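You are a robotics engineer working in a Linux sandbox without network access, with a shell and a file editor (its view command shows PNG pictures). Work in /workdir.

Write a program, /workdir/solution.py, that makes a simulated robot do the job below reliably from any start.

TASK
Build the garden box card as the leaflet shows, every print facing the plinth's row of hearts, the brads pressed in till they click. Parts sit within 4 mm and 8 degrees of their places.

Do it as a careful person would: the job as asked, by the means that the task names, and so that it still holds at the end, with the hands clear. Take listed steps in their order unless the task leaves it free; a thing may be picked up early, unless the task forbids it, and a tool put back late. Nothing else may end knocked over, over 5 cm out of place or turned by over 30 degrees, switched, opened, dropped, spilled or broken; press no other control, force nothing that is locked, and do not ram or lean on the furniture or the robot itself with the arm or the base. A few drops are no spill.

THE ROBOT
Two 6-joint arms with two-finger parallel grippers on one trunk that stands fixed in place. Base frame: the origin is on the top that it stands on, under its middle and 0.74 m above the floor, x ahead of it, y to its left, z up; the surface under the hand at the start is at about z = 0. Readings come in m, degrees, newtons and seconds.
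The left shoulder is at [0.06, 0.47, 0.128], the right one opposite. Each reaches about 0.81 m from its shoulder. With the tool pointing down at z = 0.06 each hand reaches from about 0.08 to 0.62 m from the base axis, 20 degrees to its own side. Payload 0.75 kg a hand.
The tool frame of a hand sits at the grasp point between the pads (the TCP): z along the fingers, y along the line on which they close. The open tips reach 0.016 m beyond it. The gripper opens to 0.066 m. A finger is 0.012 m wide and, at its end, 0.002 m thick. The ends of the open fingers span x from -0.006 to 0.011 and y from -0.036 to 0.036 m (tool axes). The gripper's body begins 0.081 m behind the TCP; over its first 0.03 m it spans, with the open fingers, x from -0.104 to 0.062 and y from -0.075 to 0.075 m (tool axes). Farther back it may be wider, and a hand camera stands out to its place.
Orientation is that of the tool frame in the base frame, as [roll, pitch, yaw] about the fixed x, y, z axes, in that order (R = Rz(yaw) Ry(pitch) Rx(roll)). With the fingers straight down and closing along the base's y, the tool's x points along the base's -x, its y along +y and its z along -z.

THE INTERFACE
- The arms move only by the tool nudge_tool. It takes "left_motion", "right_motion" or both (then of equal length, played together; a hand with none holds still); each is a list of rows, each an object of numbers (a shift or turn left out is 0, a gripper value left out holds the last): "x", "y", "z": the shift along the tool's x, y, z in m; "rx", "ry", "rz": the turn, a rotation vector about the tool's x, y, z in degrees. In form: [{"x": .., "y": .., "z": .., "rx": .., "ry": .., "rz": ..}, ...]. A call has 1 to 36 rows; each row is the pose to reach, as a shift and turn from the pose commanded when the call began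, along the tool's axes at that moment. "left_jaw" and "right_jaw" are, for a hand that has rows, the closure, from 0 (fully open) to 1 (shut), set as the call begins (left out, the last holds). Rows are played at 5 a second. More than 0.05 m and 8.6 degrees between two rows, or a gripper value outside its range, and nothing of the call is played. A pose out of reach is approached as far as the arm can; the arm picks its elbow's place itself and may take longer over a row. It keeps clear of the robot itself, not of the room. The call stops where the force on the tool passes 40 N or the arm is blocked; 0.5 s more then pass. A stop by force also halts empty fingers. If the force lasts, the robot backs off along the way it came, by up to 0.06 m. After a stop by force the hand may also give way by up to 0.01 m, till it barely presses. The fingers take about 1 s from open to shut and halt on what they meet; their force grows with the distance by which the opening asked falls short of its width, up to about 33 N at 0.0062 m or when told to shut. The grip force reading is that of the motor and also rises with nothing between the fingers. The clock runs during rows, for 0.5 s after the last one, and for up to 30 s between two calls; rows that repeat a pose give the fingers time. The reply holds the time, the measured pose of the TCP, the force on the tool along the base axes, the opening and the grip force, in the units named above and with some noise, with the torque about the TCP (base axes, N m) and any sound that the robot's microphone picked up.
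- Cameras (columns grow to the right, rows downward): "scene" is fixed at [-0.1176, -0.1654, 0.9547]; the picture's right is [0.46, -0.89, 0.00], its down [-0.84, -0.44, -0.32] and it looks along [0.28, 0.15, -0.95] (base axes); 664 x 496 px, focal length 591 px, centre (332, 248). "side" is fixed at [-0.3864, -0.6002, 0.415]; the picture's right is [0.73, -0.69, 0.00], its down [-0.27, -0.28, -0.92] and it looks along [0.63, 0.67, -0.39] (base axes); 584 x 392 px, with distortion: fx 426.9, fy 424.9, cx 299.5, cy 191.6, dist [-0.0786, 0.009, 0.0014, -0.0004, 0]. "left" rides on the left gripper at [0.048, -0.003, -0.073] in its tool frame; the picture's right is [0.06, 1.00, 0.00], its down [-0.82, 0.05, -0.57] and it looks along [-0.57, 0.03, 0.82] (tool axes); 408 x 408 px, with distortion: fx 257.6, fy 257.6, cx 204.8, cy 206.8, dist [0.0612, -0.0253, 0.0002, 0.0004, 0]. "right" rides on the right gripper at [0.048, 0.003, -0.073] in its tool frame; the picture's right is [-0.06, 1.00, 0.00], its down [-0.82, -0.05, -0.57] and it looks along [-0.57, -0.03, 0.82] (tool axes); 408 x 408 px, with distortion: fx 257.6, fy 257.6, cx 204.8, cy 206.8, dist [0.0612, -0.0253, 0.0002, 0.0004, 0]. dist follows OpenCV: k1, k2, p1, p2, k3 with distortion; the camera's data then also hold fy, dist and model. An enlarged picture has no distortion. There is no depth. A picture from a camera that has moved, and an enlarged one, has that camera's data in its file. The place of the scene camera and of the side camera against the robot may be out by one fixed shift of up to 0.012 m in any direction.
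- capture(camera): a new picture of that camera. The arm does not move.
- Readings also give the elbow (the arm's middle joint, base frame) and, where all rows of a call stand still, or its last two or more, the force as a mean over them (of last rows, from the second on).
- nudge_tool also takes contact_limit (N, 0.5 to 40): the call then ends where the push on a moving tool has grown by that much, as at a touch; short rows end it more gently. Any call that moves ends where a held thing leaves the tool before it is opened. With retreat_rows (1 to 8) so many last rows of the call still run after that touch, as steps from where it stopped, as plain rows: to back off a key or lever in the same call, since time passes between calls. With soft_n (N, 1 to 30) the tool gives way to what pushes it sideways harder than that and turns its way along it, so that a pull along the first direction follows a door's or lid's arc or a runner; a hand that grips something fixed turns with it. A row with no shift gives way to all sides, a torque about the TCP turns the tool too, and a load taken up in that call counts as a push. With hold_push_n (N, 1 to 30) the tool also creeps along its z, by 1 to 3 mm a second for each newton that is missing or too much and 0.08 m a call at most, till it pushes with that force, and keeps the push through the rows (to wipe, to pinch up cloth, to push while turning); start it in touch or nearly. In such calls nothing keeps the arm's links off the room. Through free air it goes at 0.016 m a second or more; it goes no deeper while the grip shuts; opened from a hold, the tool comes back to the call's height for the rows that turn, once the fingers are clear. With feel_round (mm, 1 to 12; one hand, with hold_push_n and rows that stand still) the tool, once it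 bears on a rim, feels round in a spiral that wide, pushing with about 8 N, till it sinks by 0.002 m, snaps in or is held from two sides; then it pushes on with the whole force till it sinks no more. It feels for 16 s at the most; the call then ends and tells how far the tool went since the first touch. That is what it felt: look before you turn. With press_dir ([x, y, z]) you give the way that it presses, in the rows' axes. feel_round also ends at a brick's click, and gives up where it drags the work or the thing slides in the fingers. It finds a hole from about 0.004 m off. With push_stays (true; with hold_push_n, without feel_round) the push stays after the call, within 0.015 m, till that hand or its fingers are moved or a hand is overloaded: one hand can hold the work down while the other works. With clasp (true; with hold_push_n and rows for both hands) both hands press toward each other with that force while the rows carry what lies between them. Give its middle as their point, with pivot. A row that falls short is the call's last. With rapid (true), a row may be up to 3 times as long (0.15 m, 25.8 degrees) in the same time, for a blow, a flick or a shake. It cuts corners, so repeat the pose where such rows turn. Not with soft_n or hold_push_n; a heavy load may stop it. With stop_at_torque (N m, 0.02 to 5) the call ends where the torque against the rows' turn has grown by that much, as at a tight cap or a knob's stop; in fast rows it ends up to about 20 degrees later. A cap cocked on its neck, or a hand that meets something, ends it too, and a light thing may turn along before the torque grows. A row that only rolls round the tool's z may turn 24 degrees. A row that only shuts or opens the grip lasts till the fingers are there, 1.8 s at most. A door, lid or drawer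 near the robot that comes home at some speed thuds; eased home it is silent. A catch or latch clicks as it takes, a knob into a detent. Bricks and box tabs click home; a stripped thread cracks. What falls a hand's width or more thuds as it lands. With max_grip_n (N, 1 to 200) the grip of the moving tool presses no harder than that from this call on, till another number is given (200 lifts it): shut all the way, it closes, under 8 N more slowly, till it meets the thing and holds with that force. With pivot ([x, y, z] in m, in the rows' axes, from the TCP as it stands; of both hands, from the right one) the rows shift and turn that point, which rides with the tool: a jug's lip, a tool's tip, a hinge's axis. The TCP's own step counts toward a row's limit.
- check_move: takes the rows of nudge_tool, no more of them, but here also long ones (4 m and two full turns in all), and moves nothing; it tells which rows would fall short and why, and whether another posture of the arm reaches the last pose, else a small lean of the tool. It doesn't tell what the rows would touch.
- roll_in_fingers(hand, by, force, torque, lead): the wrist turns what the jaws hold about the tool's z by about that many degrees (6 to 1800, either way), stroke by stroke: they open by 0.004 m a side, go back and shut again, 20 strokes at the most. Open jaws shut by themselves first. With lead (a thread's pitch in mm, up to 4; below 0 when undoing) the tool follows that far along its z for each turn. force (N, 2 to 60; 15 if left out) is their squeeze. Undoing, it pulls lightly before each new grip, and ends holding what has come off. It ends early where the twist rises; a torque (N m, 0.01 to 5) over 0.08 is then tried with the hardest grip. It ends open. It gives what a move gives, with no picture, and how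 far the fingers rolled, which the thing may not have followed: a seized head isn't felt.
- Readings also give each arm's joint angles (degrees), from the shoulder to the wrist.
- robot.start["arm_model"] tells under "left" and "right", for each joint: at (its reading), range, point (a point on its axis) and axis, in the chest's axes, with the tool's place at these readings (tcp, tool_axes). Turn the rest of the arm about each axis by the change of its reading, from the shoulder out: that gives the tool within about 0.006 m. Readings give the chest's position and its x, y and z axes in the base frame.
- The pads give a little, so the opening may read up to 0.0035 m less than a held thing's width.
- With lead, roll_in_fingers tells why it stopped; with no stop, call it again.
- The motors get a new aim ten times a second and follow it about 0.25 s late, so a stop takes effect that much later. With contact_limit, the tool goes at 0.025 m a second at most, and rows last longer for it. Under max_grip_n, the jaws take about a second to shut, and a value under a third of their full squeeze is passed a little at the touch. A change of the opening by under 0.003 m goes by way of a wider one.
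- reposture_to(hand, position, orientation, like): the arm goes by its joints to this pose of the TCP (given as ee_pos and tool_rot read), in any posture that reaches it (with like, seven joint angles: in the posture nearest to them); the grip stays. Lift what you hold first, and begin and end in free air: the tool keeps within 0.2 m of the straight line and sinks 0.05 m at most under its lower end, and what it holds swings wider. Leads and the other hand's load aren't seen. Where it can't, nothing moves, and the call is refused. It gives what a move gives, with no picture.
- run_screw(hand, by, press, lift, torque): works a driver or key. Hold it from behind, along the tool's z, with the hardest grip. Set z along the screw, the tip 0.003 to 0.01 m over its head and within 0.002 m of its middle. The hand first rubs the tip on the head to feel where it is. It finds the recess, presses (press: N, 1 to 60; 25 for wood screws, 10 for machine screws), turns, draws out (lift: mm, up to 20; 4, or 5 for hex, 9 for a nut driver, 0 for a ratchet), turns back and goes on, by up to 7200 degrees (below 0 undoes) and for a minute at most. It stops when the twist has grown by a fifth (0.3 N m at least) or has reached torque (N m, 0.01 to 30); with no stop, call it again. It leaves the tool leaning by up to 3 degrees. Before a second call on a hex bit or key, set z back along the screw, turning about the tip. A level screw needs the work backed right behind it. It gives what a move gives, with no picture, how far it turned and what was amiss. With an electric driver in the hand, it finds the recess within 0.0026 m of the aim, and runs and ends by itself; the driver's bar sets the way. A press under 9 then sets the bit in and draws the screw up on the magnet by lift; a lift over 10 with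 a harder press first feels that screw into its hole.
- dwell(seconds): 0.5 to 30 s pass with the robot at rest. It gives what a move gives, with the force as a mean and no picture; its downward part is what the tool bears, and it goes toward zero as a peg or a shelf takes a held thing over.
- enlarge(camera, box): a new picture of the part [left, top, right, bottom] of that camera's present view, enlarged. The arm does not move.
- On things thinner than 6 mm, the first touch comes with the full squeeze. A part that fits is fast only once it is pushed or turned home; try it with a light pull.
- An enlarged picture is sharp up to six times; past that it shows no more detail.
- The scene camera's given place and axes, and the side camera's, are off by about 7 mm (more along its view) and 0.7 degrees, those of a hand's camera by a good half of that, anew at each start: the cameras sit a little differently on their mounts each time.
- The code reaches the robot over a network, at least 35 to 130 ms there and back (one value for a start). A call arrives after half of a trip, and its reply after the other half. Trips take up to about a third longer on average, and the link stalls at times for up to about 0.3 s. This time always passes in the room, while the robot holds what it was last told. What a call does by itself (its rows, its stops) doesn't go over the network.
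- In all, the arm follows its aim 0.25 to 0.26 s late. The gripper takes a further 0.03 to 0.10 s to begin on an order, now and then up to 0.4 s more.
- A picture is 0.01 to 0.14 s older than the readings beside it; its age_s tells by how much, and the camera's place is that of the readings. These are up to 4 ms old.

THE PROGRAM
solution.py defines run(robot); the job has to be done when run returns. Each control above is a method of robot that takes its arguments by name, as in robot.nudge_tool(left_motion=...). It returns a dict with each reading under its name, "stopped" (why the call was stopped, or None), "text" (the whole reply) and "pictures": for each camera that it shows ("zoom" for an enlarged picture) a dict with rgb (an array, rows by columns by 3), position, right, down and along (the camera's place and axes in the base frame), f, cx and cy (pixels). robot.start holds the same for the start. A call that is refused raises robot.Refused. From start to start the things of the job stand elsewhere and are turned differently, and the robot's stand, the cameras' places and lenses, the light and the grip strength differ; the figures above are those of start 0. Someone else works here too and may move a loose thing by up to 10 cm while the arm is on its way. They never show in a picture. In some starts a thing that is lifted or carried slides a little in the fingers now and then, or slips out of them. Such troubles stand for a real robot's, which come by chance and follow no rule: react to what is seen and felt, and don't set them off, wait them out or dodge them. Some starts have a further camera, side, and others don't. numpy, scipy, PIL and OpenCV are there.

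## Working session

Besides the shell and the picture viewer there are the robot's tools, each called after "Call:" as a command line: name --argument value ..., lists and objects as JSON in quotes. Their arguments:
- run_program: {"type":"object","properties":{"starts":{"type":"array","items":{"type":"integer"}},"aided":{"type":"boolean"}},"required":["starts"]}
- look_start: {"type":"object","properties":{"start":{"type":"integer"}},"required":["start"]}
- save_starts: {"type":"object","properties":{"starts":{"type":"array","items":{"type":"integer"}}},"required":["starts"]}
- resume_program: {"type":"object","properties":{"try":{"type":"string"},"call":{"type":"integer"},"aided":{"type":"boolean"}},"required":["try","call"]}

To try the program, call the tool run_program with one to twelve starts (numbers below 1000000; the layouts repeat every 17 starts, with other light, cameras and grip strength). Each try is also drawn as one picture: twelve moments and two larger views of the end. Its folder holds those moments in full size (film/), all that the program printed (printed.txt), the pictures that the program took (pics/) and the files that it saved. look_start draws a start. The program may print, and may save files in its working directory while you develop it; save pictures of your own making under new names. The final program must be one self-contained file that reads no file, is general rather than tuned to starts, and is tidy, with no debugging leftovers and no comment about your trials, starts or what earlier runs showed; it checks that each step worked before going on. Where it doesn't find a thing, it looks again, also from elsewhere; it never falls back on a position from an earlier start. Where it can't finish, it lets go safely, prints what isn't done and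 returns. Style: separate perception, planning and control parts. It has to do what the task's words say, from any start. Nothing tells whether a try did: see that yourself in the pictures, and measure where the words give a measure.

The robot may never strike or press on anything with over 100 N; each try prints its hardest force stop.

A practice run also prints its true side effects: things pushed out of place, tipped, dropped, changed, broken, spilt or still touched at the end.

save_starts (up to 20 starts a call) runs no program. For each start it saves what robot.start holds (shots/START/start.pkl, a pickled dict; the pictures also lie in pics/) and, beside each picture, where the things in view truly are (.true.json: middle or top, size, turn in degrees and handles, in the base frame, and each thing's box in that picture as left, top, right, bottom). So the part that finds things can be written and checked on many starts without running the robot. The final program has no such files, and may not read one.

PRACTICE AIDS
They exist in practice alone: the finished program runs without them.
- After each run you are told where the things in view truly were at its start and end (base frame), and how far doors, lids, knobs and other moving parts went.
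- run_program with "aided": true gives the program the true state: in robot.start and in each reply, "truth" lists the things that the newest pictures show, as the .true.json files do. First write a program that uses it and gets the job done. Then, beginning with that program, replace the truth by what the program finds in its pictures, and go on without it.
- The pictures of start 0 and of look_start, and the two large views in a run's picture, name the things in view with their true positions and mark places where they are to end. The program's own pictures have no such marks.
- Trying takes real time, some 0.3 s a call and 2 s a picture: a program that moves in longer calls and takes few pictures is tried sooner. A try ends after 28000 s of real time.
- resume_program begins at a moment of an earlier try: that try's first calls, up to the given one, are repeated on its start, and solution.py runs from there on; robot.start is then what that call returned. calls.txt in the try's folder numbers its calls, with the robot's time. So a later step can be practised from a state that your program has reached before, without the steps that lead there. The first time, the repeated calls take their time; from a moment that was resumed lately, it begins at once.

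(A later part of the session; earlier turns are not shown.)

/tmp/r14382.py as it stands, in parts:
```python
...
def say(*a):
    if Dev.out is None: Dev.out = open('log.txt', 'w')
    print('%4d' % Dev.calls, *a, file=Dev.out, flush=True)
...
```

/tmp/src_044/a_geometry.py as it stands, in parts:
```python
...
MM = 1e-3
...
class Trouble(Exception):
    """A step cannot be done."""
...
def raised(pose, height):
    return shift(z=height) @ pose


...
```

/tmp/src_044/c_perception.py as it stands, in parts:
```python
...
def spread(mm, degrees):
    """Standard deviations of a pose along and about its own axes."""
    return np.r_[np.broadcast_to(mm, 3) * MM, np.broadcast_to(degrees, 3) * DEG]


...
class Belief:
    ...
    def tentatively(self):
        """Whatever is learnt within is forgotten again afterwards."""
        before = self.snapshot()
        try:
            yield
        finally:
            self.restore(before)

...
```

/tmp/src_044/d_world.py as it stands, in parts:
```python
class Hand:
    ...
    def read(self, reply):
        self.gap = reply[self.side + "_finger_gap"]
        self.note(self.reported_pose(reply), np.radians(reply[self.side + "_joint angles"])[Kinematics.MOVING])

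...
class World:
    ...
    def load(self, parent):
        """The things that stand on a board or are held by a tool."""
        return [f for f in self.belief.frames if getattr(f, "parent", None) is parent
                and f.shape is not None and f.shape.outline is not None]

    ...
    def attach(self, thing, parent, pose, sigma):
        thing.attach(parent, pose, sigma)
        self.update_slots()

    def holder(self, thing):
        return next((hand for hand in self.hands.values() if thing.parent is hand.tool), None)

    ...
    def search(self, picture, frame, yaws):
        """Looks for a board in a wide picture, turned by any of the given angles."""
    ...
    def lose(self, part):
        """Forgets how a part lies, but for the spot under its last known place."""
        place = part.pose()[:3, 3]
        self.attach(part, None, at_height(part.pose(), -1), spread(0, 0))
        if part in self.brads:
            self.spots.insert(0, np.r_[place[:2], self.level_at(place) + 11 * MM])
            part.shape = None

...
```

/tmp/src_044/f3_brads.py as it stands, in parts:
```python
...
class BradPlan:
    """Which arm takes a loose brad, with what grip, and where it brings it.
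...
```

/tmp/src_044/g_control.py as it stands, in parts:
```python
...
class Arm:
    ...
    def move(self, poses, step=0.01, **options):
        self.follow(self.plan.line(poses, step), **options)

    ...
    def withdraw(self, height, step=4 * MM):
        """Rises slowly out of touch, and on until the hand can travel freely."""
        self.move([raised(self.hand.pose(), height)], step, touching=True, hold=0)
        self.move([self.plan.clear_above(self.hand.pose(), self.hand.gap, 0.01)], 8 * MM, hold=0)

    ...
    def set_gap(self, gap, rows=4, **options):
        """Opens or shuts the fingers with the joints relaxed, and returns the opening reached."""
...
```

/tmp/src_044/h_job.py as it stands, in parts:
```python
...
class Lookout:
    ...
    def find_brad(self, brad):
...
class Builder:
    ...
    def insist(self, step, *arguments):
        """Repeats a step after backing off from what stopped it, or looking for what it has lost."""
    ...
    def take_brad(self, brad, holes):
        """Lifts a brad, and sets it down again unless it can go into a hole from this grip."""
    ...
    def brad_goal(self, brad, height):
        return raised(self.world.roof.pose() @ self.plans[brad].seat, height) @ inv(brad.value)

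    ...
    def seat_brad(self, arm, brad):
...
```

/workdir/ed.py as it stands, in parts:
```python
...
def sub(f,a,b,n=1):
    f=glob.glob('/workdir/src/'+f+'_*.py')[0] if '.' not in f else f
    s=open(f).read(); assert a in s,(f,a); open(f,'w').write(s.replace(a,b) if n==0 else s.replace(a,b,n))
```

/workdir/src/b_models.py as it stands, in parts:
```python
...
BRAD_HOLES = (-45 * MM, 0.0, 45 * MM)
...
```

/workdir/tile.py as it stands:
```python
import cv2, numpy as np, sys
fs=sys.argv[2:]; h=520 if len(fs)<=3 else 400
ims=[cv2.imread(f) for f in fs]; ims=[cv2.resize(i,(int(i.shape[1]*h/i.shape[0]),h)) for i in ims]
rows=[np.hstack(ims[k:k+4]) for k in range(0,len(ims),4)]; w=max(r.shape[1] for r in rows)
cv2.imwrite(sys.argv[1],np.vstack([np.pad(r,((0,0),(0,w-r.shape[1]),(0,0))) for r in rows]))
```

```bash
cd /workdir; cat src/g_control.py
```

```text
# ======================================================================================
# Control
# ======================================================================================


class Slack:
    """By how much each joint trails its command: a sag, plus friction against its last motion."""

    BOUNDS = [[(-sag, 0.05) for sag in (0.7, 2.0, 1.8, 0.9, 0.9, 0.9)], [(0.8, 1.0)] * 6]

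    def __init__(self):
        self.state = np.radians([(0, 0.2), (-0.65, 0.55), (-0.5, 0.45), (0, 0.15), (0, 0.2), (0, 0.2)])
        self.scale = np.radians([0.06, 0.25, 0.25, 0.08, 0.08, 0.08])
        self.covariance = np.eye(2) * np.square(self.scale)[:, None, None]

    def lead(self, directions):
        return self.state[:, 0] + directions * self.state[:, 1]

    def learn(self, directions, trailing, travel):
        drift = np.square(self.scale * min(1.0, 0.15 + travel))
        self.covariance += drift[:, None, None] * np.diag([1, 0.15])
        for k in np.flatnonzero(abs(directions) == 1):
            row = np.array([1, directions[k]])
            gain = self.covariance[k] @ row / (row @ self.covariance[k] @ row + (0.06 * DEG) ** 2)
            self.state[k] += gain * np.clip(trailing[k] - row @ self.state[k], -0.6 * DEG, 0.6 * DEG)
            self.covariance[k] -= np.outer(gain, row @ self.covariance[k])
        self.state = np.clip(self.state, *np.radians(self.BOUNDS))


class Interrupted(Trouble):
    """The robot stopped a motion by itself."""

    def __init__(self, arm, reason):
        super().__init__("the " + arm.side + " arm stopped: " + reason)
        self.arm, self.slipped = arm, "left the tool" in reason
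        self.refused = "robot's body" in reason or "out of reach" in reason      # it has touched nothing


class Arm:
    """Moves one arm and takes pictures with its camera."""

    def __init__(self, robot, world, side):
        self.robot, self.world, self.side = robot, world, side
        self.hand = world.hands[side]
        self.plan = Planner(world, self.hand)
        self.slack = Slack()
        self.other = None        # the other arm
        self.aim = None          # the posture that was last commanded

    def receive(self, reply):
        for hand in self.world.hands.values():
            hand.read(reply)
        return self.world.listen(reply)

    def take_over(self):
        """Commands the present posture outright, so that later rows start from a known pose."""
        self.aim = self.hand.angles + self.slack.lead(0)
        pose = self.hand.kinematics.forward(self.aim)[0]
        try:
            self.receive(self.robot.reposture_to(
                hand=self.side, position=pose[:3, 3].tolist(), like=np.insert(np.degrees(self.aim), 2, 0).tolist(),
                orientation=Rotation.from_matrix(pose[:3, :3]).as_euler("xyz", degrees=True).tolist()))
        except self.robot.Refused:       # too near to something; after a stop the command is the measured pose
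            self.aim = self.hand.angles

    def send(self, aims, gap=None, **options):
        """Plays commanded postures as rows, with more rows in between where two are too far apart."""
        def pose(angles):
            return self.hand.kinematics.forward(angles)[0]

        if self.aim is None:
            self.take_over()
        rows = []
        for a, b in zip([self.aim] + aims, aims):
            move = pose_twist(inv(pose(a)) @ pose(b))
            rows += list(np.linspace(a, b, int(max(norm(move[:3]) / 0.044, norm(move[3:]) / (7.8 * DEG))) + 2)[1:])
        if gap is not None:
            options[self.side + "_jaw"] = float(np.clip(1 - gap / MAX_GAP, 0, 1))
        while rows:
            origin = inv(pose(self.aim))
            moves = [pose_twist(origin @ pose(angles)) / np.repeat((1, DEG), 3) for angles in rows[:36]]
            motion = [dict(zip(("x", "y", "z", "rx", "ry", "rz"), move.tolist())) for move in moves]
            reply = self.receive(self.robot.nudge_tool(**{self.side + "_motion": motion}, **options))
            if reply["stopped"] or "out of reach" in reply["text"]:
                self.aim = None
                raise Interrupted(self, reply["stopped"] or "the pose is out of reach")
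            self.aim, rows = rows[len(motion) - 1], rows[36:]
            if self.hand.empty and self.world.load(self.hand.tool):
                raise Interrupted(self, "the held thing has left the tool")

    def follow(self, path, gap=None, hold=1, touching=False, **options):
        """Goes through postures, leading each joint by its slack; learns the slack in free air."""
        start = self.hand.angles
        directions = np.clip(np.diff([start] + path, axis=0) / (0.03 * DEG), -1, 1)
        aims = [angles + self.slack.lead(direction) for angles, direction in zip(path, directions)]
        self.send(aims + aims[-1:] * hold, gap, **options)
        if not touching:
            self.slack.learn(directions[-1], aims[-1] - self.hand.angles, norm(path[-1] - start))

    def move(self, poses, step=0.01, **options):
        self.follow(self.plan.line(poses, step), **options)

    def travel(self, angles, gap=None):
        """Goes to a posture by a free route; the fingers move on the way only if they have room at both ends."""
        widest = max(self.hand.gap, gap or 0)
        ends = (self.hand.angles, angles)
        if gap is None or min(map(Obstacles(self.world, self.hand, widest).clearance, ends)) > 8 * MM:
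            self.follow(self.plan.route(angles, widest), gap)
        elif gap < widest:
            self.follow(self.plan.route(angles, self.set_gap(gap)))
        else:
            self.follow(self.plan.route(angles, self.hand.gap))
            self.set_gap(gap)

    def park(self):
        """Takes the hand out of the way, high up on its own side."""
        sign = self.hand.sign
        angles = self.plan.solve(shift(0.24, 0.27 * sign, 0.27) @ tool_axes(100 * DEG * sign, 10 * DEG))
        if abs(angles - self.hand.angles).max() > 4 * DEG:
            self.travel(angles)

    def approach(self, pose, gap, height):
        """Travels to the given height above a pose, coming down the last part on a straight line."""
        angles = self.plan.solve(self.plan.clear_above(pose, gap or self.hand.gap, height), leeway=Planner.LEEWAY)
        try:
            self.travel(angles, gap)
        except Unreachable:
            if self.world.load(self.other.hand.tool):
                raise
            self.other.park()
            self.travel(angles, gap)
        self.move([raised(pose, height)])

    def withdraw(self, height, step=4 * MM):
        """Rises slowly out of touch, and on until the hand can travel freely."""
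        self.move([raised(self.hand.pose(), height)], step, touching=True, hold=0)
        self.move([self.plan.clear_above(self.hand.pose(), self.hand.gap, 0.01)], 8 * MM, hold=0)

    def visit(self, target, azimuth, elevation, distance, other_postures=(), count=3):
        """Goes to one viewing posture after another, and pauses at each."""
        for angles in itertools.islice(self.plan.views(target, azimuth, elevation, distance, other_postures), count):
            try:
                if abs(angles - self.hand.angles).max() > 2 * DEG or self.hand.gap < MAX_GAP - 2 * MM:
                    self.travel(angles, MAX_GAP)
            except Unreachable:
                continue
            except Interrupted as stop:
                if stop.refused:
                    continue
                raise
            yield True

    def misfit(self, goal, points, axes):
        """How far points of the tool are from where the goal puts them, along the given axes."""
        return (apply(self.hand.pose(), points) - apply(goal, points)) @ axes

    def settle(self, goal, tolerance, points=((0, 0, TIP),), axes=np.eye(3), tries=8):
        """Corrects until the points are within the tolerance (mm), or the tries are used up."""
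        for count in range(tries):
            if (abs(self.misfit(goal, points, axes)) < np.multiply(tolerance, MM * (1 + 0.08 * count))).all():
                return
            self.move([goal], 0.01, hold=0)

    def push(self, goal):
        """Goes down into a tight place. The arm gives way outward there, so it aims a little toward its shoulder."""
        inward = unit(self.hand.kinematics.points[1, :2] - goal[:2, 3])
        self.move([shift(*inward * 1.2 * MM) @ goal], 1.5 * MM, touching=True)

    def insert(self, goal):
        """Goes down into a hole, steering back if the arm gives way to one side; returns how far it stays short."""
        aside = np.zeros(2)
        for _ in range(3):
            self.move([shift(*aside) @ goal], 1.5 * MM, touching=True)
            *drift, short = self.misfit(goal, (0, 0, TIP), np.eye(3))
            if short < 2.5 * MM or norm(drift) < 1 * MM:
                break
            aside -= np.clip(drift, -2 * MM, 2 * MM)
        return short

    def sink(self, goal, tolerance):
        """Goes down to a pose against light resistance, pushing on while the hand stays too high."""
        extra = 0.0
        for _ in range(3):
            self.move([raised(goal, -extra)], 1.5 * MM, touching=True)
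            high = self.hand.pose()[2, 3] - goal[2, 3]
            if high < tolerance:
                return
            extra += min(high, 2 * MM) * 0.7

    def dip(self, depth):
        """Lowers the tool by the shoulder alone. At the shoulder's height it then comes down without drifting."""
        reach = norm((self.hand.pose()[:3, 3] - self.hand.kinematics.points[1])[:2])
        goal, aim = self.hand.angles[1] + depth / reach, self.aim.copy()
        aim[1] = goal + self.slack.lead(1)[1]
        for _ in range(2):
            self.send(list(np.linspace(self.aim, aim, 6)[1:]))
            short = goal - self.hand.angles[1]
            if short * reach < 1.5 * MM:
                return
            aim[1] += min(short, 3 * MM / reach)

    def set_gap(self, gap, rows=4, **options):
        """Opens or shuts the fingers with the joints relaxed, and returns the opening reached."""
        for _ in range(3):
            before = self.hand.gap
            self.send([self.hand.angles + self.slack.lead(0)] * rows, gap, **options)
            if abs(self.hand.gap - gap) < 1 * MM or abs(self.hand.gap - before) < 0.3 * MM:
                break
        return self.hand.gap

    def photograph(self, points=None, margin=12 * MM):
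        """A picture of the hand's camera, enlarged on the given points."""
        return photograph(self.robot, self.world, self.hand.camera, points, margin)


def photograph(robot, world, camera, points=None, margin=12 * MM):
    lens = robot.start["pictures"][camera.name]
    size = np.array(lens["rgb"].shape[1::-1], float)
    low, high = np.zeros(2), size
    if points is not None:
        local = apply(inv(camera.pose()), points)
        depth = np.maximum(local[:, 2:], 0.02)
        pixels = local[:, :2] / depth * lens["f"] + (lens["cx"], lens["cy"])
        border = margin * lens["f"] / depth
        low, high = np.clip((pixels - border).min(0), 0, size), np.clip((pixels + border).max(0), 0, size)
    extent = size * np.clip(((high - low) / size).max(), 1 / 5, 1)
    corner = np.clip((low + high - extent) / 2, 0, size - extent)
    box = np.clip(np.r_[corner, corner + extent], 0, np.r_[size, size])
    data = world.listen(robot.enlarge(camera=camera.name, box=box.tolist()))["pictures"]["zoom"]
    if camera.name in world.hands:
        hand = world.hands[camera.name]
        hand.note(camera_pose(data) @ inv(hand.mount), hand.angles)
    return Picture(data, camera)
```

```bash
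cd /workdir; P=runs/044_start147/pics; Q=runs/044_start144/pics; python3 tile.py /tmp/t1.png $P/680_zoom.png $P/684_zoom.png $P/686_zoom.png $P/689_zoom.png $Q/722_zoom.png $Q/724_zoom.png $Q/726_zoom.png $Q/730_zoom.png
```

```text
(no output)
```

View /tmp/t1.png

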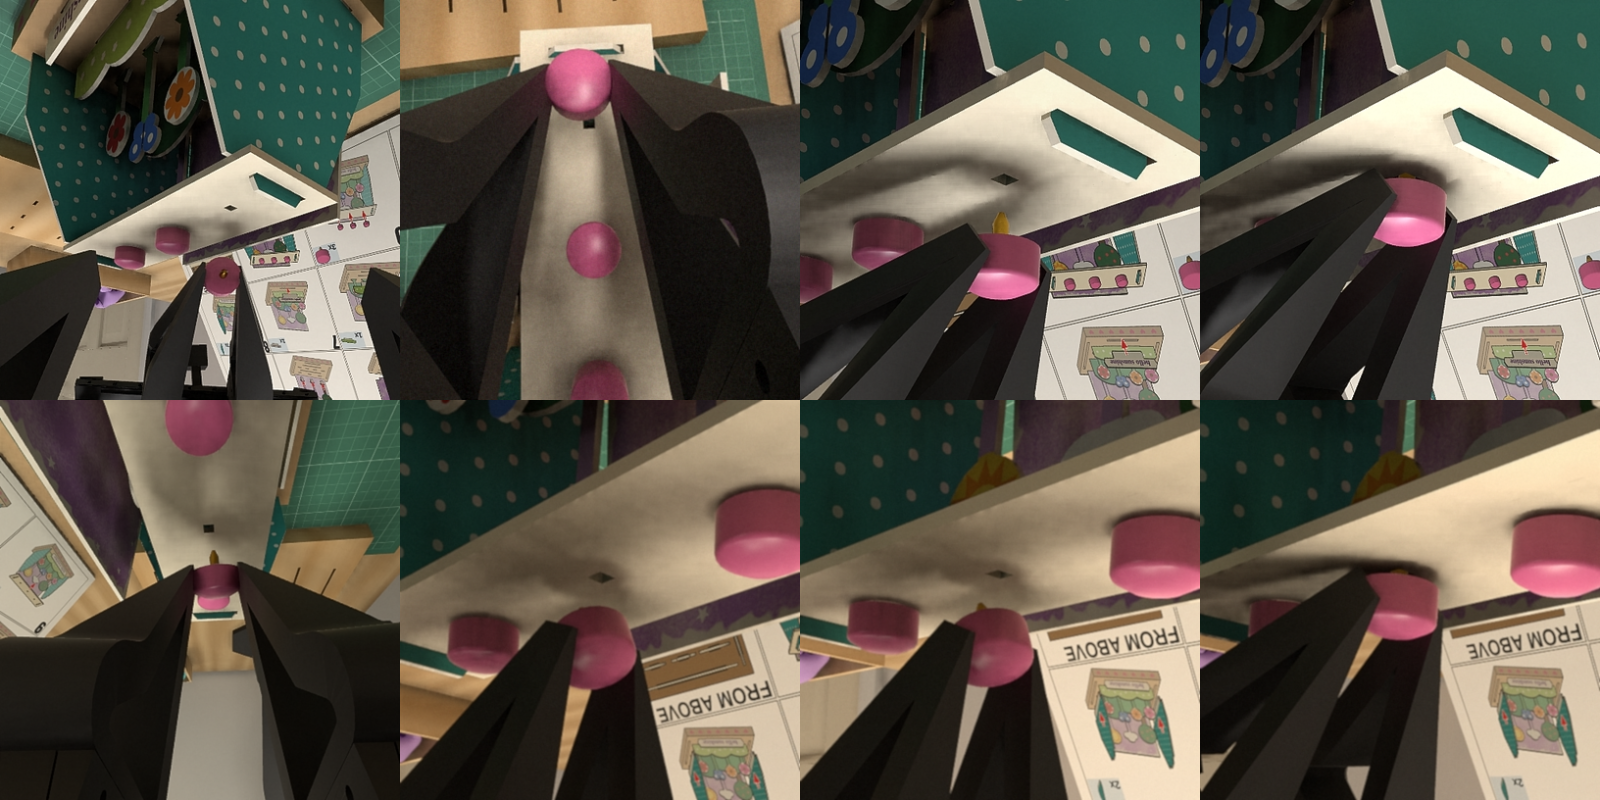

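```bash
cd /workdir; python3 - <<'E'
import glob,re
for f in sorted(glob.glob('runs/0[234]*/log.txt')):
    L=open(f).read().split('\n')
    plan=None
    for i,l in enumerate(L):
        if 'bradplan' in l: plan=l
        if 'SOUND' in l and 'snap' in l and plan:
            j=i-1;t=[]
            while 'touch' in L[j]: t.append(L[j]);j-=1
            t=t[::-1]+[L[i+1]]
            g=re.search(r'bradplan (\w+) grip (\[.*?\]).*hole (\S+) spin (\S+)',plan)
            print(f[5:17],g and g.groups(),len(t),' | '.join(re.sub(r'.*err ','',x).split(' gap')[0] for x in t[-3:]))
E
```

```text
022_start6/l None 1 [0.2 -0.3 2.7] F [1.5, 5.5, 2.0]
022_start6/l None 1 [0.5 0.7 -1.6] F [2.0, 6.3, 3.9]
022_start8/l None 1 [-0.3 0.6 -1.5] F [2.4, 5.0, 4.1]
022_start9/l None 1 [0.8 1.9 -0.1] F [-0.1, 2.3, 9.1]
022_start9/l None 1 [0.4 0.5 -0.0] F [-0.2, -4.9, 0.3]
022_start9/l None 2 [0.3 1.8 2.2] F [0.4, 5.4, 1.1] | [0.0 1.8 2.1] F [1.9, 3.9, 2.7]
023_start11/ None 1 [-0.2 0.4 1.5] F [-0.8, -3.7, 0.3]
023_start11/ None 1 [-0.2 -0.4 0.2] F [-0.1, -1.0, 1.4]
023_start11/ None 2 [0.2 -0.2 1.7] F [1.2, 7.6, 2.7] | [-0.3 0.7 2.2] F [0.1, 2.8, 5.4]
023_start12/ None 1 [-1.3 1.3 1.4] F [0.8, 6.1, 3.6]
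023_start12/ None 1 [-0.4 1.0 -0.7] F [-0.1, 1.3, 5.2]
023_start12/ None 1 [-0.4 0.5 -0.5] F [-0.2, 1.1, -0.6]
023_start13/ None 2 [0.4 -2.0 0.8] F [2.6, 6.9, 2.0] | [0.0 -0.1 1.6] F [-0.7, -4.3, -0.4]
023_start13/ None 1 [1.1 1.1 -1.1] F [-0.6, 0.5, 2.8]
023_start13/ None 1 [0.4 -0.7 0.6] F [0.8, 6.4, 0.7]
023_start15/ None 2 [0.6 -0.3 1.1] F [-0.8, -3.9, -0.8] | [0.5 -0.5 1.8] F [2.2, 5.1, 2.4]
023_start15/ None 1 [0.4 -0.6 0.4] F [0.2, -3.0, 0.8]
023_start15/ None 3 [0.7 -1.1 0.9] F [-1.4, -6.8, -1.2] | [0.6 -0.1 2.6] F [-0.1, -4.7, 1.1] | [0.7 2.0 3.0] F [0.8, 2.0, 6.9]
023_start16/ None 1 [-0.6 0.9 -0.3] F [0.7, 2.6, 11.5]
023_start16/ None 1 [-0.8 0.5 1.2] F [-1.1, 5.7, -0.1]
023_start16/ None 7 [-0.3 2.5 7.7] F [0.0, -0.1, 10.2] | [-0.3 4.1 11.7] F [-0.2, 4.2, 14.2] | [-0.2 5.9 17.6] F [0.0, 3.1, 16.9]
023_start19/ None 1 [-0.0 1.1 0.5] F [1.5, -4.1, 1.4]
023_start19/ None 1 [-0.3 -0.6 -2.0] F [1.2, 5.6, 6.9]
023_start19/ None 1 [0.2 0.7 0.4] F [-0.5, -1.8, 4.5]
023_start23/ None 1 [0.6 0.4 -1.0] F [1.6, 6.1, 6.1]
023_start23/ None 1 [-0.0 0.5 0.9] F [1.6, 6.3, 1.6]
023_start23/ None 1 [0.0 0.4 1.0] F [-0.3, 6.7, 3.8]
023_start25/ None 3 [-0.3 -0.0 1.9] F [1.5, 6.0, 1.2] | [-0.4 0.0 2.6] F [0.3, 0.7, 3.0] | [-0.3 1.7 3.3] F [0.8, 4.6, 9.5]
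023_start25/ None 1 [0.1 -0.7 0.3] F [0.6, 2.4, 2.4]
023_start25/ None 1 [0.1 -0.0 0.4] F [-0.6, -4.5, 1.1]
023_start37/ None 3 [-0.2 0.1 0.3] F [1.3, -3.7, 0.3] | [-0.2 0.7 1.6] F [-1.1, -2.8, 2.3] | [-0.4 -0.1 2.4] F [0.4, -0.3, 4.3]
023_start37/ None 1 [0.4 -0.9 -0.9] F [-0.3, -0.1, 1.8]
023_start37/ None 2 [-1.0 1.1 0.6] F [-0.1, -0.1, -1.8] | [-0.1 0.8 0.1] F [-0.5, 2.7, 1.2]
023_start7/l None 1 [-0.8 0.8 1.4] F [-0.2, 0.8, 0.3]
023_start7/l None 2 [-0.3 1.1 1.1] F [-2.2, -5.0, -1.2] | [-0.9 1.1 0.9] F [0.9, 5.4, 4.3]
023_start7/l None 3 [0.4 1.1 2.3] F [1.2, 7.6, 0.5] | [0.5 1.5 3.5] F [1.4, 7.5, 2.1] | [-0.0 1.2 3.8] F [0.7, 5.4, 2.7]
026_start34/ None 1 [0.0 0.6 0.7] F [-0.2, 4.8, 2.7]
026_start34/ None 1 [-0.9 1.0 -0.2] F [-1.5, -2.7, 1.7]
026_start34/ None 1 [0.4 1.1 0.8] F [1.7, -2.4, -0.4]
026_start35/ None 1 [-0.2 0.5 -0.5] F [0.4, 2.7, 1.0]
026_start35/ None 1 [0.4 -0.0 0.5] F [2.0, 7.4, 1.1]
026_start35/ None 1 [-0.4 0.5 -0.6] F [0.7, 0.0, 1.6]
026_start38/ None 1 [-0.5 1.4 0.7] F [-1.7, -5.7, -0.9]
026_start38/ None 1 [0.1 0.9 1.3] F [-0.9, 3.1, 1.2]
026_start38/ None 1 [0.1 -0.6 0.3] F [1.3, 1.2, 1.5]
026_start40/ None 2 [0.2 -0.2 3.0] F [-1.5, -5.1, -0.2] | [0.2 1.4 2.7] F [0.3, -1.1, 5.7]
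026_start40/ None 1 [-0.6 0.6 -0.9] F [1.6, 3.4, 2.1]
026_start40/ None 1 [-0.9 -0.5 1.2] F [-1.7, 3.3, 1.0]
026_start42/ None 1 [-0.6 1.5 1.6] F [-0.1, 1.0, 7.6]
026_start42/ None 1 [-0.4 -0.5 1.1] F [2.2, 5.8, 1.7]
026_start42/ None 1 [0.2 -0.1 -1.2] F [1.3, 5.8, 1.2]
026_start43/ None 2 [-0.6 1.4 2.1] F [-2.4, -4.8, 0.0] | [-1.2 2.1 2.5] F [1.0, 6.0, 3.6]
026_start43/ None 3 [-0.7 3.2 3.2] F [1.1, 5.8, 1.3] | [-0.7 1.4 4.5] F [-0.2, -0.7, -2.2] | [-0.8 3.1 5.5] F [-0.5, -1.9, 0.3]
026_start43/ None 2 [0.4 -0.4 0.8] F [2.2, -3.5, 0.5] | [-0.3 -0.2 1.2] F [-1.0, 0.5, 4.3]
026_start44/ None 1 [-0.6 1.4 1.1] F [-0.1, -1.8, 7.6]
026_start44/ None 2 [-0.3 0.4 2.4] F [0.4, 1.3, 1.5] | [-0.9 1.6 2.9] F [-0.4, -1.2, 3.6]
026_start44/ None 2 [-0.1 0.7 2.2] F [-0.2, -2.5, 1.8] | [-0.5 1.6 2.4] F [0.0, 0.7, 2.7]
026_start48/ None 4 [0.8 -1.7 3.3] F [-0.6, -3.7, 2.5] | [0.7 -0.7 5.0] F [0.0, -4.1, 1.8] | [0.4 0.8 6.0] F [-0.4, -2.8, 4.6]
026_start48/ None 3 [1.1 0.1 1.2] F [0.6, -1.1, 0.9] | [1.3 0.1 2.5] F [0.3, 5.2, 0.1] | [2.3 -0.5 2.5] F [3.3, 5.3, 5.2]
026_start48/ None 1 [1.0 1.1 0.5] F [0.2, 3.6, 1.0]
027_start53/ None 2 [0.4 -0.2 0.5] F [-1.8, 0.9, 2.3] | [-0.1 -1.4 0.9] F [0.4, -1.6, 9.7]
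027_start53/ None 1 [0.1 -1.6 -1.4] F [1.3, 5.2, 3.3]
027_start53/ None 2 [0.8 0.7 1.6] F [0.6, -4.2, 1.4] | [0.8 -0.0 2.5] F [-1.2, 2.0, 4.9]
027_start54/ None 3 [-0.1 1.0 0.8] F [0.3, -0.1, 2.8] | [-0.1 1.1 2.2] F [-0.7, 0.8, 2.4] | [-0.7 1.4 3.0] F [-1.4, -2.4, 5.3]
027_start54/ None 1 [0.4 -0.2 0.2] F [0.4, 7.2, 1.1]
027_start54/ None 1 [0.2 0.2 1.6] F [-0.3, 4.3, 3.1]
027_start58/ None 3 [0.1 0.9 1.6] F [0.8, 5.8, 2.1] | [0.1 0.7 2.8] F [1.0, 7.1, 2.4] | [0.5 0.7 3.6] F [0.3, -3.3, 4.1]
027_start58/ None 1 [0.1 -0.3 -1.3] F [-0.9, 0.5, 3.3]
027_start58/ None 1 [-0.4 -0.9 -0.7] F [0.7, 5.3, 7.4]
027_start60/ None 1 [0.8 -0.7 -0.1] F [-0.3, -2.7, 2.4]
027_start60/ None 1 [0.4 -0.6 -1.5] F [0.5, 3.3, 2.0]
027_start60/ None 1 [1.0 -1.2 0.3] F [-1.5, -5.8, 0.4]
027_start61/ None 1 [-0.7 -0.3 1.1] F [1.3, 6.3, 1.2]
027_start61/ None 1 [0.1 1.6 -0.3] F [-0.7, -1.5, 3.0]
027_start63/ None 1 [-0.8 0.9 -1.2] F [1.6, 4.6, 3.5]
027_start63/ None 1 [-0.4 -0.8 -0.8] F [0.3, 0.7, 4.2]
027_start63/ None 1 [-0.7 -0.1 -0.7] F [-0.5, -1.6, 1.9]
027_start64/ None 1 [-0.3 -1.2 2.4] F [1.3, 6.5, 0.5]
027_start64/ None 1 [-0.1 0.9 -0.9] F [2.0, 5.5, 5.9]
027_start64/ None 3 [0.0 1.4 2.6] F [1.2, 7.3, 1.7] | [0.1 1.4 3.7] F [0.6, 6.1, 1.5] | [-0.2 4.1 4.3] F [0.8, 3.2, 7.9]
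027_start65/ None 1 [0.2 0.8 0.9] F [0.0, 1.2, 7.0]
027_start65/ None 1 [-0.5 1.5 0.8] F [-1.0, 4.7, 5.3]
027_start65/ None 2 [-0.4 0.4 2.2] F [-1.6, -5.4, -0.8] | [-0.1 1.6 2.4] F [0.3, 1.5, 7.1]
027_start66/ None 1 [-0.5 0.7 -0.5] F [-0.3, 0.7, 6.7]
027_start66/ None 1 [-0.0 0.0 -0.6] F [0.7, 5.2, 2.5]
027_start66/ None 1 [-0.7 0.2 -0.9] F [1.5, 5.5, 5.1]
027_start67/ None 1 [-0.5 0.6 0.5] F [-0.3, -1.9, -2.3]
027_start67/ None 3 [-0.4 -0.5 2.5] F [-0.1, 0.0, 0.3] | [-0.3 -0.4 3.9] F [-1.0, -3.8, 0.0] | [-0.1 0.5 3.9] F [-1.3, 1.6, 3.6]
027_start67/ None 2 [0.0 0.2 2.1] F [-0.5, -4.8, 0.0] | [0.2 1.0 2.5] F [-0.8, -2.2, 3.6]
027_start69/ None 2 [0.4 -0.4 1.7] F [-0.4, -3.8, -0.2] | [0.4 0.0 1.8] F [-0.5, -5.8, -0.5]
027_start69/ None 1 [-0.6 0.7 -0.6] F [0.1, 1.7, 1.1]
027_start69/ None 1 [-0.3 0.4 1.1] F [-2.3, 4.7, -1.2]
027_start72/ None 1 [-0.3 -0.2 -0.5] F [1.2, 3.6, 2.2]
027_start72/ None 1 [0.2 -1.5 -1.1] F [-0.8, -2.8, 7.7]
027_start72/ None 1 [-0.3 1.1 1.1] F [2.0, 7.2, 1.9]
034_start100 ('right', '[ 0. -0. -1.]', '45', '0') 1 [-0.7 0.4 -0.6] F [1.9, 5.1, 4.3]
034_start100 ('right', '[ 0.34 -0.   -0.94]', '0', '119') 1 [-0.1 -0.3 -0.4] F [0.4, 3.3, 2.7]
034_start100 ('right', '[-0.34 -0.   -0.94]', '-45', '-19') 1 [-0.4 1.3 -0.3] F [2.2, 6.6, 4.7]
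034_start101 ('right', '[ 0.17 -0.   -0.98]', '45', '80') 1 [-1.1 1.0 1.1] F [0.1, 3.2, 0.5]
034_start101 ('right', '[ 0.71 -0.   -0.71]', '-45', '119') 1 [-0.1 1.0 1.2] F [-0.1, -0.5, 3.0]
034_start101 ('right', '[-0.17 -0.   -0.98]', '0', '-19') 1 [-1.3 0.9 0.9] F [1.3, 7.3, -0.1]
034_start102 ('right', '[ 0.34 -0.   -0.94]', '0', '119') 1 [-0.2 1.4 1.1] F [-0.2, -4.4, -0.3]
034_start102 ('left', '[ 0. -0. -1.]', '-45', '59') 1 [0.1 -0.5 1.0] F [-1.5, 3.3, 1.1]
034_start102 ('right', '[ 0.17 -0.   -0.98]', '45', '80') 2 [-0.2 -0.3 2.1] F [-1.0, -5.2, -0.9] | [0.3 2.9 2.6] F [1.1, 5.8, 7.4]
034_start106 ('right', '[ 0. -0. -1.]', '45', '0') 1 [-0.3 -1.0 1.7] F [2.1, 6.6, 2.4]
034_start106 ('right', '[-0.17 -0.   -0.98]', '0', '-19') 1 [-0.4 1.0 0.9] F [2.0, 6.0, 3.5]
034_start106 ('left', '[ 0. -0. -1.]', '-45', '59') 1 [-0.3 0.1 1.8] F [-1.2, 3.0, -0.2]
034_start78/ ('right', '[ 0.34 -0.   -0.94]', '0', '119') 3 [0.5 0.4 1.4] F [1.5, 6.7, 0.8] | [0.5 0.5 3.0] F [0.1, 5.5, 1.4] | [0.4 2.5 3.5] F [0.7, 5.0, 5.7]
034_start78/ ('right', '[ 0.71 -0.   -0.71]', '-45', '180') 1 [0.4 -0.1 0.4] F [1.1, 3.0, 3.6]
034_start78/ ('left', '[-0.71 -0.   -0.71]', '45', '100') 1 [-0.2 -0.4 1.6] F [0.1, 0.6, 0.8]
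034_start88/ ('right', '[ 0.71 -0.   -0.71]', '-45', '119') 1 [0.1 0.6 0.7] F [-0.9, 3.7, -0.2]
034_start88/ ('right', '[ 0. -0. -1.]', '45', '0') 1 [-0.8 1.1 2.5] F [1.7, 5.4, 2.4]
034_start88/ ('right', '[ 0.42 -0.   -0.91]', '0', '100') 1 [0.7 -0.3 -0.4] F [-0.9, 5.8, 5.4]
034_start90/ ('right', '[ 0. -0. -1.]', '45', '0') 1 [-0.2 0.0 1.4] F [1.3, 6.0, 2.4]
034_start90/ ('right', '[-0.17 -0.   -0.98]', '0', '-19') 3 [0.3 0.6 2.0] F [2.0, 7.3, 1.1] | [0.1 0.5 3.5] F [1.2, 7.5, 0.7] | [0.5 1.6 3.7] F [0.3, 1.1, 7.2]
034_start90/ ('right', '[ 0.34 -0.   -0.94]', '-45', '140') 1 [0.2 0.7 -0.8] F [1.4, 6.2, 6.0]
034_start92/ ('right', '[ 0. -0. -1.]', '45', '80') 1 [0.4 -0.2 0.5] F [-0.6, -4.4, 1.5]
034_start92/ ('right', '[-0.34 -0.   -0.94]', '0', '0') 1 [0.0 -0.9 0.1] F [1.1, 5.4, 1.5]
034_start92/ ('right', '[-0.34 -0.   -0.94]', '-45', '-19') 4 [-0.3 0.2 1.1] F [-1.5, -5.2, 0.6] | [-0.2 0.4 2.6] F [-1.4, -4.9, 0.6] | [-0.1 2.2 3.6] F [1.0, 1.8, 5.1]
034_start93/ ('right', '[ 0. -0. -1.]', '45', '0') 1 [-0.3 0.1 -1.1] F [1.7, 4.2, 1.3]
034_start93/ ('right', '[ 0.34 -0.   -0.94]', '0', '119') 3 [0.2 0.8 1.8] F [0.9, 1.1, 2.8] | [0.2 0.8 2.9] F [0.3, 2.5, 2.1] | [0.2 1.9 3.4] F [-0.2, 1.4, 7.5]
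034_start93/ ('right', '[-0.42 -0.   -0.91]', '-45', '0') 1 [0.2 -1.1 1.0] F [2.1, 5.6, 1.1]
034_start96/ ('right', '[ 0.42 -0.   -0.91]', '0', '119') 2 [0.3 0.3 1.8] F [0.0, -4.4, -0.5] | [0.6 0.0 1.1] F [0.3, 1.9, 5.3]
034_start96/ ('right', '[ 0. -0. -1.]', '45', '80') 1 [-0.4 -0.3 -1.4] F [0.1, -1.2, 0.4]
034_start96/ ('right', '[-0.34 -0.   -0.94]', '-45', '-19') 1 [0.4 -0.5 -0.5] F [1.5, 7.6, 0.2]
034_start98/ ('right', '[ 0. -0. -1.]', '45', '0') 1 [1.1 -0.0 2.1] F [2.5, 5.6, 1.7]
034_start98/ ('right', '[-0.17 -0.   -0.98]', '0', '-19') 3 [0.9 0.9 1.9] F [2.0, 6.2, 1.0] | [-0.3 1.1 3.1] F [1.8, 7.3, 1.9] | [0.3 1.9 3.6] F [0.5, 6.1, 6.3]
034_start98/ ('right', '[-0.34 -0.   -0.94]', '-45', '-19') 3 [1.7 -1.1 0.1] F [-0.3, -1.3, -2.0] | [1.7 -1.0 1.3] F [0.8, -0.4, 1.4] | [1.5 -0.4 1.8] F [1.8, 3.1, 5.1]
035_start87/ ('left', '[ 0. -0. -1.]', '-45', '59') 1 [0.6 -0.1 -0.0] F [1.8, -4.3, 1.0]
035_start87/ ('right', '[ 0. -0. -1.]', '45', '0') 2 [0.8 0.5 1.7] F [0.5, 0.5, 2.3] | [0.9 -1.1 2.2] F [0.3, -1.7, 5.0]
035_start87/ ('right', '[ 0.34 -0.   -0.94]', '0', '119') 2 [1.7 0.5 1.5] F [-0.8, -4.4, 0.1] | [1.4 0.6 1.9] F [1.0, 5.9, 2.7]
036_start87/ ('left', '[ 0. -0. -1.]', '-45', '59') 1 [-0.5 -0.5 -0.2] F [-1.6, 3.8, -0.9]
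036_start87/ ('right', '[ 0. -0. -1.]', '45', '0') 1 [-0.1 1.2 7.3] F [2.4, 4.7, 4.1]
037_start87/ ('right', '[ 0.34 -0.   -0.94]', '0', '119') 1 [0.5 -1.6 -1.6] F [0.5, 0.1, 3.8]
041_start90/ ('right', '[ 0.57 -0.   -0.82]', '-45', '119') 1 [0.5 0.1 0.7] F [0.5, 0.1, 3.8]
043_start90/ ('left', '[ 0. -0. -1.]', '-45', '59') 1 [-0.2 0.3 1.1] F [0.5, -3.7, 0.7]
```

```bash
cd /workdir; sed -n 275,345p src/h_job.py; sed -n '/def build_roof/,/def take_brad/p' src/h_job.py; sed -n 135,185p src/h_job.py; grep -n "def brad_shape" -A22 src/b_models.py; grep -n "^PIN\|^TIP\|def at_tips" -A3 src/*.py | head -40
```

```text
        if slipped or arm.hand.empty:
            for part in self.world.load(arm.hand.tool):
                self.world.lose(part)
        arm.withdraw(20 * MM)

    def close_on(self, arm, goal, width):
        """Moves the open fingers round a thing and shuts them; tells whether they have got it."""
        with suppress(Interrupted):
            arm.move([goal], 4 * MM)
            arm.settle(goal, (1.2, 0.6, 1.2), axes=goal[:3, :3], tries=4)
            arm.set_gap(0)
        return abs(arm.hand.gap - width + 0.6 * MM) < 1 * MM + 0.06 * width

    def grasp(self, arm, part, grip, opening, width, way_back=UP):
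        """Goes to a part against the direction `way_back`, with close looks at it on the way, and pinches it."""
        world = self.world
        bearer = part.parent if part.parent in world.boards else part

        def before(distance):
            return shift(*way_back * distance) @ part.pose() @ grip

        def look():
            if bearer is part and width <= 2 * MM:     # a lone card shows only its edge, too little to insist on
                world.track(arm.photograph(corners_of(part)), part, (0,))
            else:
                self.lookout.see(arm, bearer)

        self.missed.append(before(0))
        arm.approach(before(0.03), opening, 0)
        look()
        arm.move([before(19 * MM)])
        if bearer is part:
            look()
        arm.settle(before(17 * MM), (2, 1, 2), axes=before(0)[:3, :3])
        if not self.close_on(arm, before(0), width):
            arm.set_gap(opening)
            arm.move([before(0.03)], 4 * MM, touching=True)
            world.touched(bearer)
            raise Lost(bearer)
        self.missed.pop()
        world.pinched(part, arm.hand, grip)
        world.belief.loosen(bearer, World.SLID * (bearer is not part))

    def offset(self, part, home, point=(0, 0, 0)):
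        """How far a point of a part is from its place, as a twist in the axes of the part's home on the plinth."""
        return pose_twist(inv(self.world.plinth.pose() @ home @ shift(*point)) @ part.pose() @ shift(*point))

    # ---- the plinth

    def face_plinth(self):
        """Slides the plinth to the work place, with its hearts toward the robot."""
        world, arm = self.world, self.arms["left"]
        plinth = world.plinth
        for _ in range(6):
            error = pose_twist(inv(WORK_PLACE) @ plinth.pose())
            if norm(error[:2]) < 8 * MM and abs(error[5]) < 4 * DEG:
                return
            self.make_room()
            arm.other.park()
            grip, poses = plinth_grip(arm.plan, plinth_slide(world))
            arm.approach(plinth.pose() @ grip, 42 * MM, 0.06)
            self.lookout.see(arm, plinth)
            arm.move([raised(plinth.pose() @ grip, 9 * MM)], 8 * MM)
            self.lookout.see(arm, plinth)
            arm.settle(raised(plinth.pose() @ grip, 5 * MM), (1.5, 0.45, 1), axes=plinth.pose()[:3, :3])
            arm.sink(plinth.pose() @ grip, 0.5 * MM)
            if abs(arm.set_gap(0) - 39 * MM) < 4 * MM:
                self.drag_plinth(arm, poses)
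            if arm.hand.gap > 35 * MM:
                self.lever_out(arm)
            else:
    def build_roof(self):
        world, arm, roof = self.world, self.arms["right"], self.world.roof
        for _ in range(4):
            if self.roof_sits():
                return
            if not world.holder(roof):
                on_walls = roof.parent is world.plinth
                if on_walls:
                    arm.other.park()
                if roof.parent:
                    self.lookout.see_from(arm, roof.parent, -170 * DEG, (38 if on_walls else 58) * DEG, 0.25)
                else:
                    self.lookout.find_fallen(roof)
                if self.roof_sits():
                    return
                swing, grip = roof_grip(arm.plan, self.missed)
                world.attach(roof, roof.parent, roof.value @ turn(z=swing), world.play(roof))
                self.grasp(arm, roof, grip, MAX_GAP, 52 * MM)
                if not on_walls:
                    arm.withdraw(12 * MM)
            watch = self.watch_roof(arm, inv(roof.value))
            if norm(self.offset(roof, ROOF_ON_WALLS)[:3]) > 0.015:
                arm.approach(over_walls(world, 0, 13 * MM, 13 * MM) @ inv(roof.value), None, 0.012)
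                self.lookout.glance(arm, world.plinth, roof)
            watch.measure(world.plinth)
            self.thread_roof(arm, watch)
            self.rest_roof(arm, watch)
        raise Trouble("the roof does not sit right")

    # ---- the brads

    def take_brad(self, brad, holes):
                    and any(self.examine(part, search.best(elsewhere)) for elsewhere in (False, True)):
                return world.lay_flat(part)
        raise Trouble("the " + part.name + " cannot be found")

    def inspect(self, brad, spot):
        """Looks closely at a spot from two sides; if a brad lies there, measures how it rests."""
        world, scores = self.world, []
        for arm in self.free_arms(spot):
            arm.other.park()
            toward = arm.hand.kinematics.points[1] - spot
            for turned in np.radians([-45, 45, -135, 135]):
                for _ in arm.visit(spot, np.arctan2(toward[1], toward[0]) + turned, 52 * DEG, 0.16, count=1):
                    self.see_boards_near(arm, spot)
                    sighting = sight_brad(world, arm.photograph(spot[None], 32 * MM), spot)
                    scores += [sighting.scores] if sighting else []
                    if sighting and len(scores) > 1 and world.adopt_brad(brad, sighting, np.mean(scores, axis=0)):
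                        return True
        return False

    def find_brad(self, brad):
        world, tried = self.world, []
        pictures = self.bench_pictures()
        while True:
            while world.spots:
                spot = world.spots.pop(0)
                if all(norm(spot - other) > 15 * MM for other in tried):
                    tried.append(spot)
                    if self.inspect(brad, spot):
                        return
            picture = next(pictures, None)
            if picture is None:
                raise Trouble("a brad cannot be found")
            world.note_spots(brad_spots(world, picture))

    def see_fingertips(self, arm):
        hand = arm.hand
        hand.fingertips.shape = fingertips_shape(hand.gap)
        picture = arm.photograph(apply(hand.pose(), hand.fingertips.shape.rows[:, :3]), 8 * MM)
        return self.world.confirm(picture, [hand.fingertips], hidden=False)

    def calibrate(self, arm):
        """Learns where the camera sits from the fingertips, and the joints' errors from the plinth."""
        world, sign, known = self.world, arm.hand.sign, 0
        for azimuth, elevation in ((110, 52), (180, 72), (40, 72)):
            for _ in arm.visit(world.plinth.pose()[:3, 3], azimuth * DEG * sign, elevation * DEG, 0.21, count=1):
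                known += known < 2 and bool(self.see_fingertips(arm))
                self.see(arm, world.plinth)
        for _ in arm.visit(np.array([0.12, 0.03 + 0.04 * sign, 0]), 130 * DEG * sign, 75 * DEG, 0.25, count=1):
            world.note_spots(brad_spots(world, arm.photograph()))
        arm.park()

212:def brad_shape(count=60):
213-    """A brad; its origin is the middle of the head's underside, and the pin points along -z."""
214-    shape = Shape(oval(0, 0, 9), 8, 10)
215-    angles = np.arange(count) * 2 * np.pi / count
216-    outward, before, after = (np.c_[np.cos(angles + a), np.sin(angles + a), 0 * angles]
217-                              for a in np.array([0, -1, 1]) * np.pi / count)
218-    bands = np.diff(BRAD_RINGS, axis=0)
219-    for k, ((radius, z), (widening, rise)) in enumerate(zip(BRAD_RINGS, bands)):
220-        if radius > 2:
221-            below = bands[k - 1, 1] * outward - bands[k - 1, 0] * UP
222-            shape.add(radius * outward + z * UP, np.cross(UP, outward), outward, unit(below),
223-                      unit(rise * outward - widening * UP), Shape.SMOOTH)
224-        for part in np.linspace(0, 1, int(rise / 0.55) + 1, endpoint=False)[1:6 if z < 0 else None]:
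225-            shape.add((radius + part * widening) * outward + (z + part * rise) * UP,
226-                      unit(widening * outward + rise * UP), outward, unit(rise * before - widening * UP),
227-                      unit(rise * after - widening * UP), Shape.SMOOTH)
228-    return shape
229-
230-
231-def brad_at_rest(x, y, level, tilt, azimuth):
232-    """A brad on a level top, its head tipped by `tilt` toward `azimuth` and centred over x, y."""
233-    axes = turn(z=azimuth) @ turn(y=tilt)
234-    depth = (BRAD_RINGS[:, 0] * abs(np.sin(tilt)) - BRAD_RINGS[:, 1] * np.cos(tilt)).max() * MM
src/b_models.py:8:TIP = 17.4 * MM          # how far the shut fingertips reach beyond the grasp point
src/b_models.py-9-
src/b_models.py-10-
src/b_models.py-11-def rectangle(x, y, width, height):
--
src/b_models.py:209:PIN = 8 * MM
src/b_models.py-210-
src/b_models.py-211-
src/b_models.py-212-def brad_shape(count=60):
--
src/f_plan.py:15:def at_tips(pose):
src/f_plan.py-16-    """The tool pose that puts the middle of the fingertips at the given pose."""
src/f_plan.py-17-    return pose @ shift(x=-3 * MM, z=-TIP)
src/f_plan.py-18-
```

```bash
cd /workdir; sed -n '/^class Watch/,/^class Builder/p' src/h_job.py; sed -n '/def lose/,/def listen/p' src/d_world.py | head -90; grep -n "def touched" -A14 src/d_world.py; grep -n "def allow_move" -A12 src/d_world.py; grep -n "BRAD_RINGS =" -A3 src/b_models.py; sed -n '/def see_boards_near/,/def /p' src/h_job.py; cat ed.py
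```

```text
class Watch:
    """The free hand's view of a part that the other hand brings to the plinth."""

    def __init__(self, lookout, arm, part, goals, *view):
        self.lookout, self.arm, self.part, self.post = lookout, arm.other, part, None
        self.posts = self.arm.visit(*view, [arm.plan.solve(pose, leeway=Planner.LEEWAY) for pose in goals])
        self.move_on()
        self.look()

    def move_on(self):
        if not next(self.posts, False):
            raise Trouble("the " + self.part.name + " cannot be seen from any side")
        self.post = self.arm.hand.angles

    def resume(self):
        """Returns to the post after making way for the other arm."""
        try:
            if abs(self.post - self.arm.hand.angles).max() > 4 * DEG:
                self.arm.travel(self.post)
        except Unreachable:
            self.move_on()

    def look(self):
        self.resume()
        self.lookout.see(self.arm, self.lookout.world.plinth)

    def measure(self, thing, points=None):
        """Measures the held part against a thing, from another post if it does not show from this one."""
        self.resume()
        while not self.lookout.see(self.arm, thing, self.part, points):
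            if self.arm.other.hand.empty:
                raise Lost(self.part)
            self.move_on()


class Builder:
    def lose(self, part):
        """Forgets how a part lies, but for the spot under its last known place."""
        place = part.pose()[:3, 3]
        self.attach(part, None, at_height(part.pose(), -1), spread(0, 0))
        if part in self.brads:
            self.spots.insert(0, np.r_[place[:2], self.level_at(place) + 11 * MM])
            part.shape = None

    def lay_flat(self, part):
        """If a fallen part seems to lie level on the table or a board, takes that to be exactly so."""
        pose, points = part.pose(), apply(part.pose(), part.shape.rows[:, :3])
        middle = apply(pose, part.shape.corners().mean(0))
        height = self.level_at(middle) + np.ptp(part.shape.heights) / 2
        if abs(points[:, 2] - height).max() < 3.5 * MM:
            levelling = turn(*np.cross(pose[:3, 2], UP) * np.sign(pose[2, 2]))
            self.attach(part, None, shift(*middle[:2], height) @ levelling @ shift(*-middle) @ pose,
                        spread((0.7, 0.7, 0.3), (0.3, 0.3, 1)))

    def turn_over(self, part):
        self.attach(part, None, part.pose() @ shift(z=part.shape.heights.sum()) @ turn(y=np.pi), spread(0.7, 1))
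132:    def touched(self, *things):
133-        for thing in things:
134-            self.belief.loosen(thing, self.play(thing))
135-
136-    def pinched(self, thing, hand, grip):
137-        """Notes that the fingers have centred a thing between them; `grip` is their planned pose on it."""
138-        closing = grip[:3, 1]
139-        slip = pose_twist(grip @ inv(hand.pose()) @ thing.pose())
140-        slip = np.r_[slip[:3] - closing * (slip[:3] @ closing), closing * (slip[3:] @ closing)]
141-        self.attach(thing, hand.tool, inv(grip) @ twist_pose(slip), spread(0.2, 0.45))
142-        self.belief.loosen(thing, self.play(thing) * np.repeat((1.5, 0.7), 3))
143-
144-    @property
145-    def boards(self):
146-        return self.plinth, *self.racks.values()
124:    def allow_move(self, thing, factor):
125-        """Widens the spread of a thing that does not show where it was; in the fingers it slides, swings and tips."""
126-        if self.holder(thing):
127-            sigma = spread((0.5, 0, 0.8), (0.25, 1.1 * self.swing(thing), 0.1))
128-            self.belief.loosen(thing, sigma * factor, inv(thing.value) @ shift(z=TIP))
129-        else:
130-            self.belief.loosen(thing, self.play(thing) * factor)
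131-
132-    def touched(self, *things):
133-        for thing in things:
134-            self.belief.loosen(thing, self.play(thing))
135-
136-    def pinched(self, thing, hand, grip):
208:BRAD_RINGS = np.array([(0, -8), (0.8, -8), (1.7, -4.5), (1.7, 0), (9, 0), (9, 7.5), (5.8, 10), (0, 10)])
209-PIN = 8 * MM
210-
211-
    def see_boards_near(self, arm, place):
        for board in self.world.boards:
            if self.world.over(board, place, 35 * MM):
                self.world.track(arm.photograph(), board, (1,))

    def examine(self, part, pose):
import glob
def sub(f,a,b,n=1):
    f=glob.glob('/workdir/src/'+f+'_*.py')[0] if '.' not in f else f
    s=open(f).read(); assert a in s,(f,a); open(f,'w').write(s.replace(a,b) if n==0 else s.replace(a,b,n))
```

```bash
cd /workdir; PYTHONPATH=. python3 - <<'E'
from ed import sub
sub('h','''        for depth in (0, 1.5, 3, 5, 8, 12, 18):
            if world.clicks == clicks:
                arm.move([self.brad_goal(brad, -depth * MM)], 1.5 * MM, touching=True, hold=2)
        if world.clicks == clicks:
            raise Trouble("a brad does not click")
        world.attach(brad, roof, seat_pose, spread((0.4, 0.4, 0.5), (2, 2, 0)))
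        with world.belief.tentatively():
''','''        for depth in (0, 1.5, 3, 5, 8):
            if world.clicks == clicks:
                arm.move([self.brad_goal(brad, -depth * MM)], 1.5 * MM, touching=True, hold=2)
        if world.clicks == clicks:
            arm.move([self.brad_goal(brad, 3 * MM)], 1.5 * MM, touching=True)
        else:
            world.attach(brad, roof, seat_pose, spread((0.4, 0.4, 0.5), (2, 2, 0)))
        with world.belief.tentatively():
''')
sub('h','''        arm.set_gap(BradPlan.RELEASED)
        arm.withdraw(14 * MM)
''','''        arm.set_gap(BradPlan.RELEASED)
        if world.holder(brad):
            world.lose(brad)
        arm.withdraw(14 * MM)
''')
sub('h','''    def seat_brad(self, arm, brad):
''','''    def seat_brad(self, arm, brad):
        """Presses a brad in till it clicks. One that will not click is left standing in its hole, to be taken anew."""
''')
sub('h','''        for _ in range(5):
            if brad.parent is world.roof:''','''        for _ in range(7):
            if brad.parent is world.roof:''')
sub('h','a brad cannot be brought into its hole','a brad cannot be made to click in its hole')
E
cat > /tmp/drill.py <<'E'
RESUME=('/workdir/runs/034_start90','ck_brad_3.pkl','low')
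def STEPS(B):
    W=B.world;brad=W.brads[2]
    def low():
        holes=[x for x in BRAD_HOLES if all(abs(o.value[0,3]-x)>.01 for o in W.load(W.roof))]
        B.lookout.find_brad(brad)
        real=B.close_on
        B.close_on=lambda arm,goal,width:real(arm,raised(goal,-2.8*MM),width)
        B.take_brad(brad,holes)
        del B.close_on
        say('HELD',W.holder(brad) is not None)
    yield 'low',low
    yield 'finish',lambda:B.insist(B.build_brad,brad)
    yield 'check',lambda:B.insist(B.check_all)
E
./mk.sh "$(cat /tmp/drill.py)"; grep -n "def holder" -A5 src/d_world.py
```

```text
110:    def holder(self, thing):
111-        return next((hand for hand in self.hands.values() if thing.parent is hand.tool), None)
112-
113-    @staticmethod
114-    def swing(thing):
115-        """Small things are turned more easily than large ones."""
```

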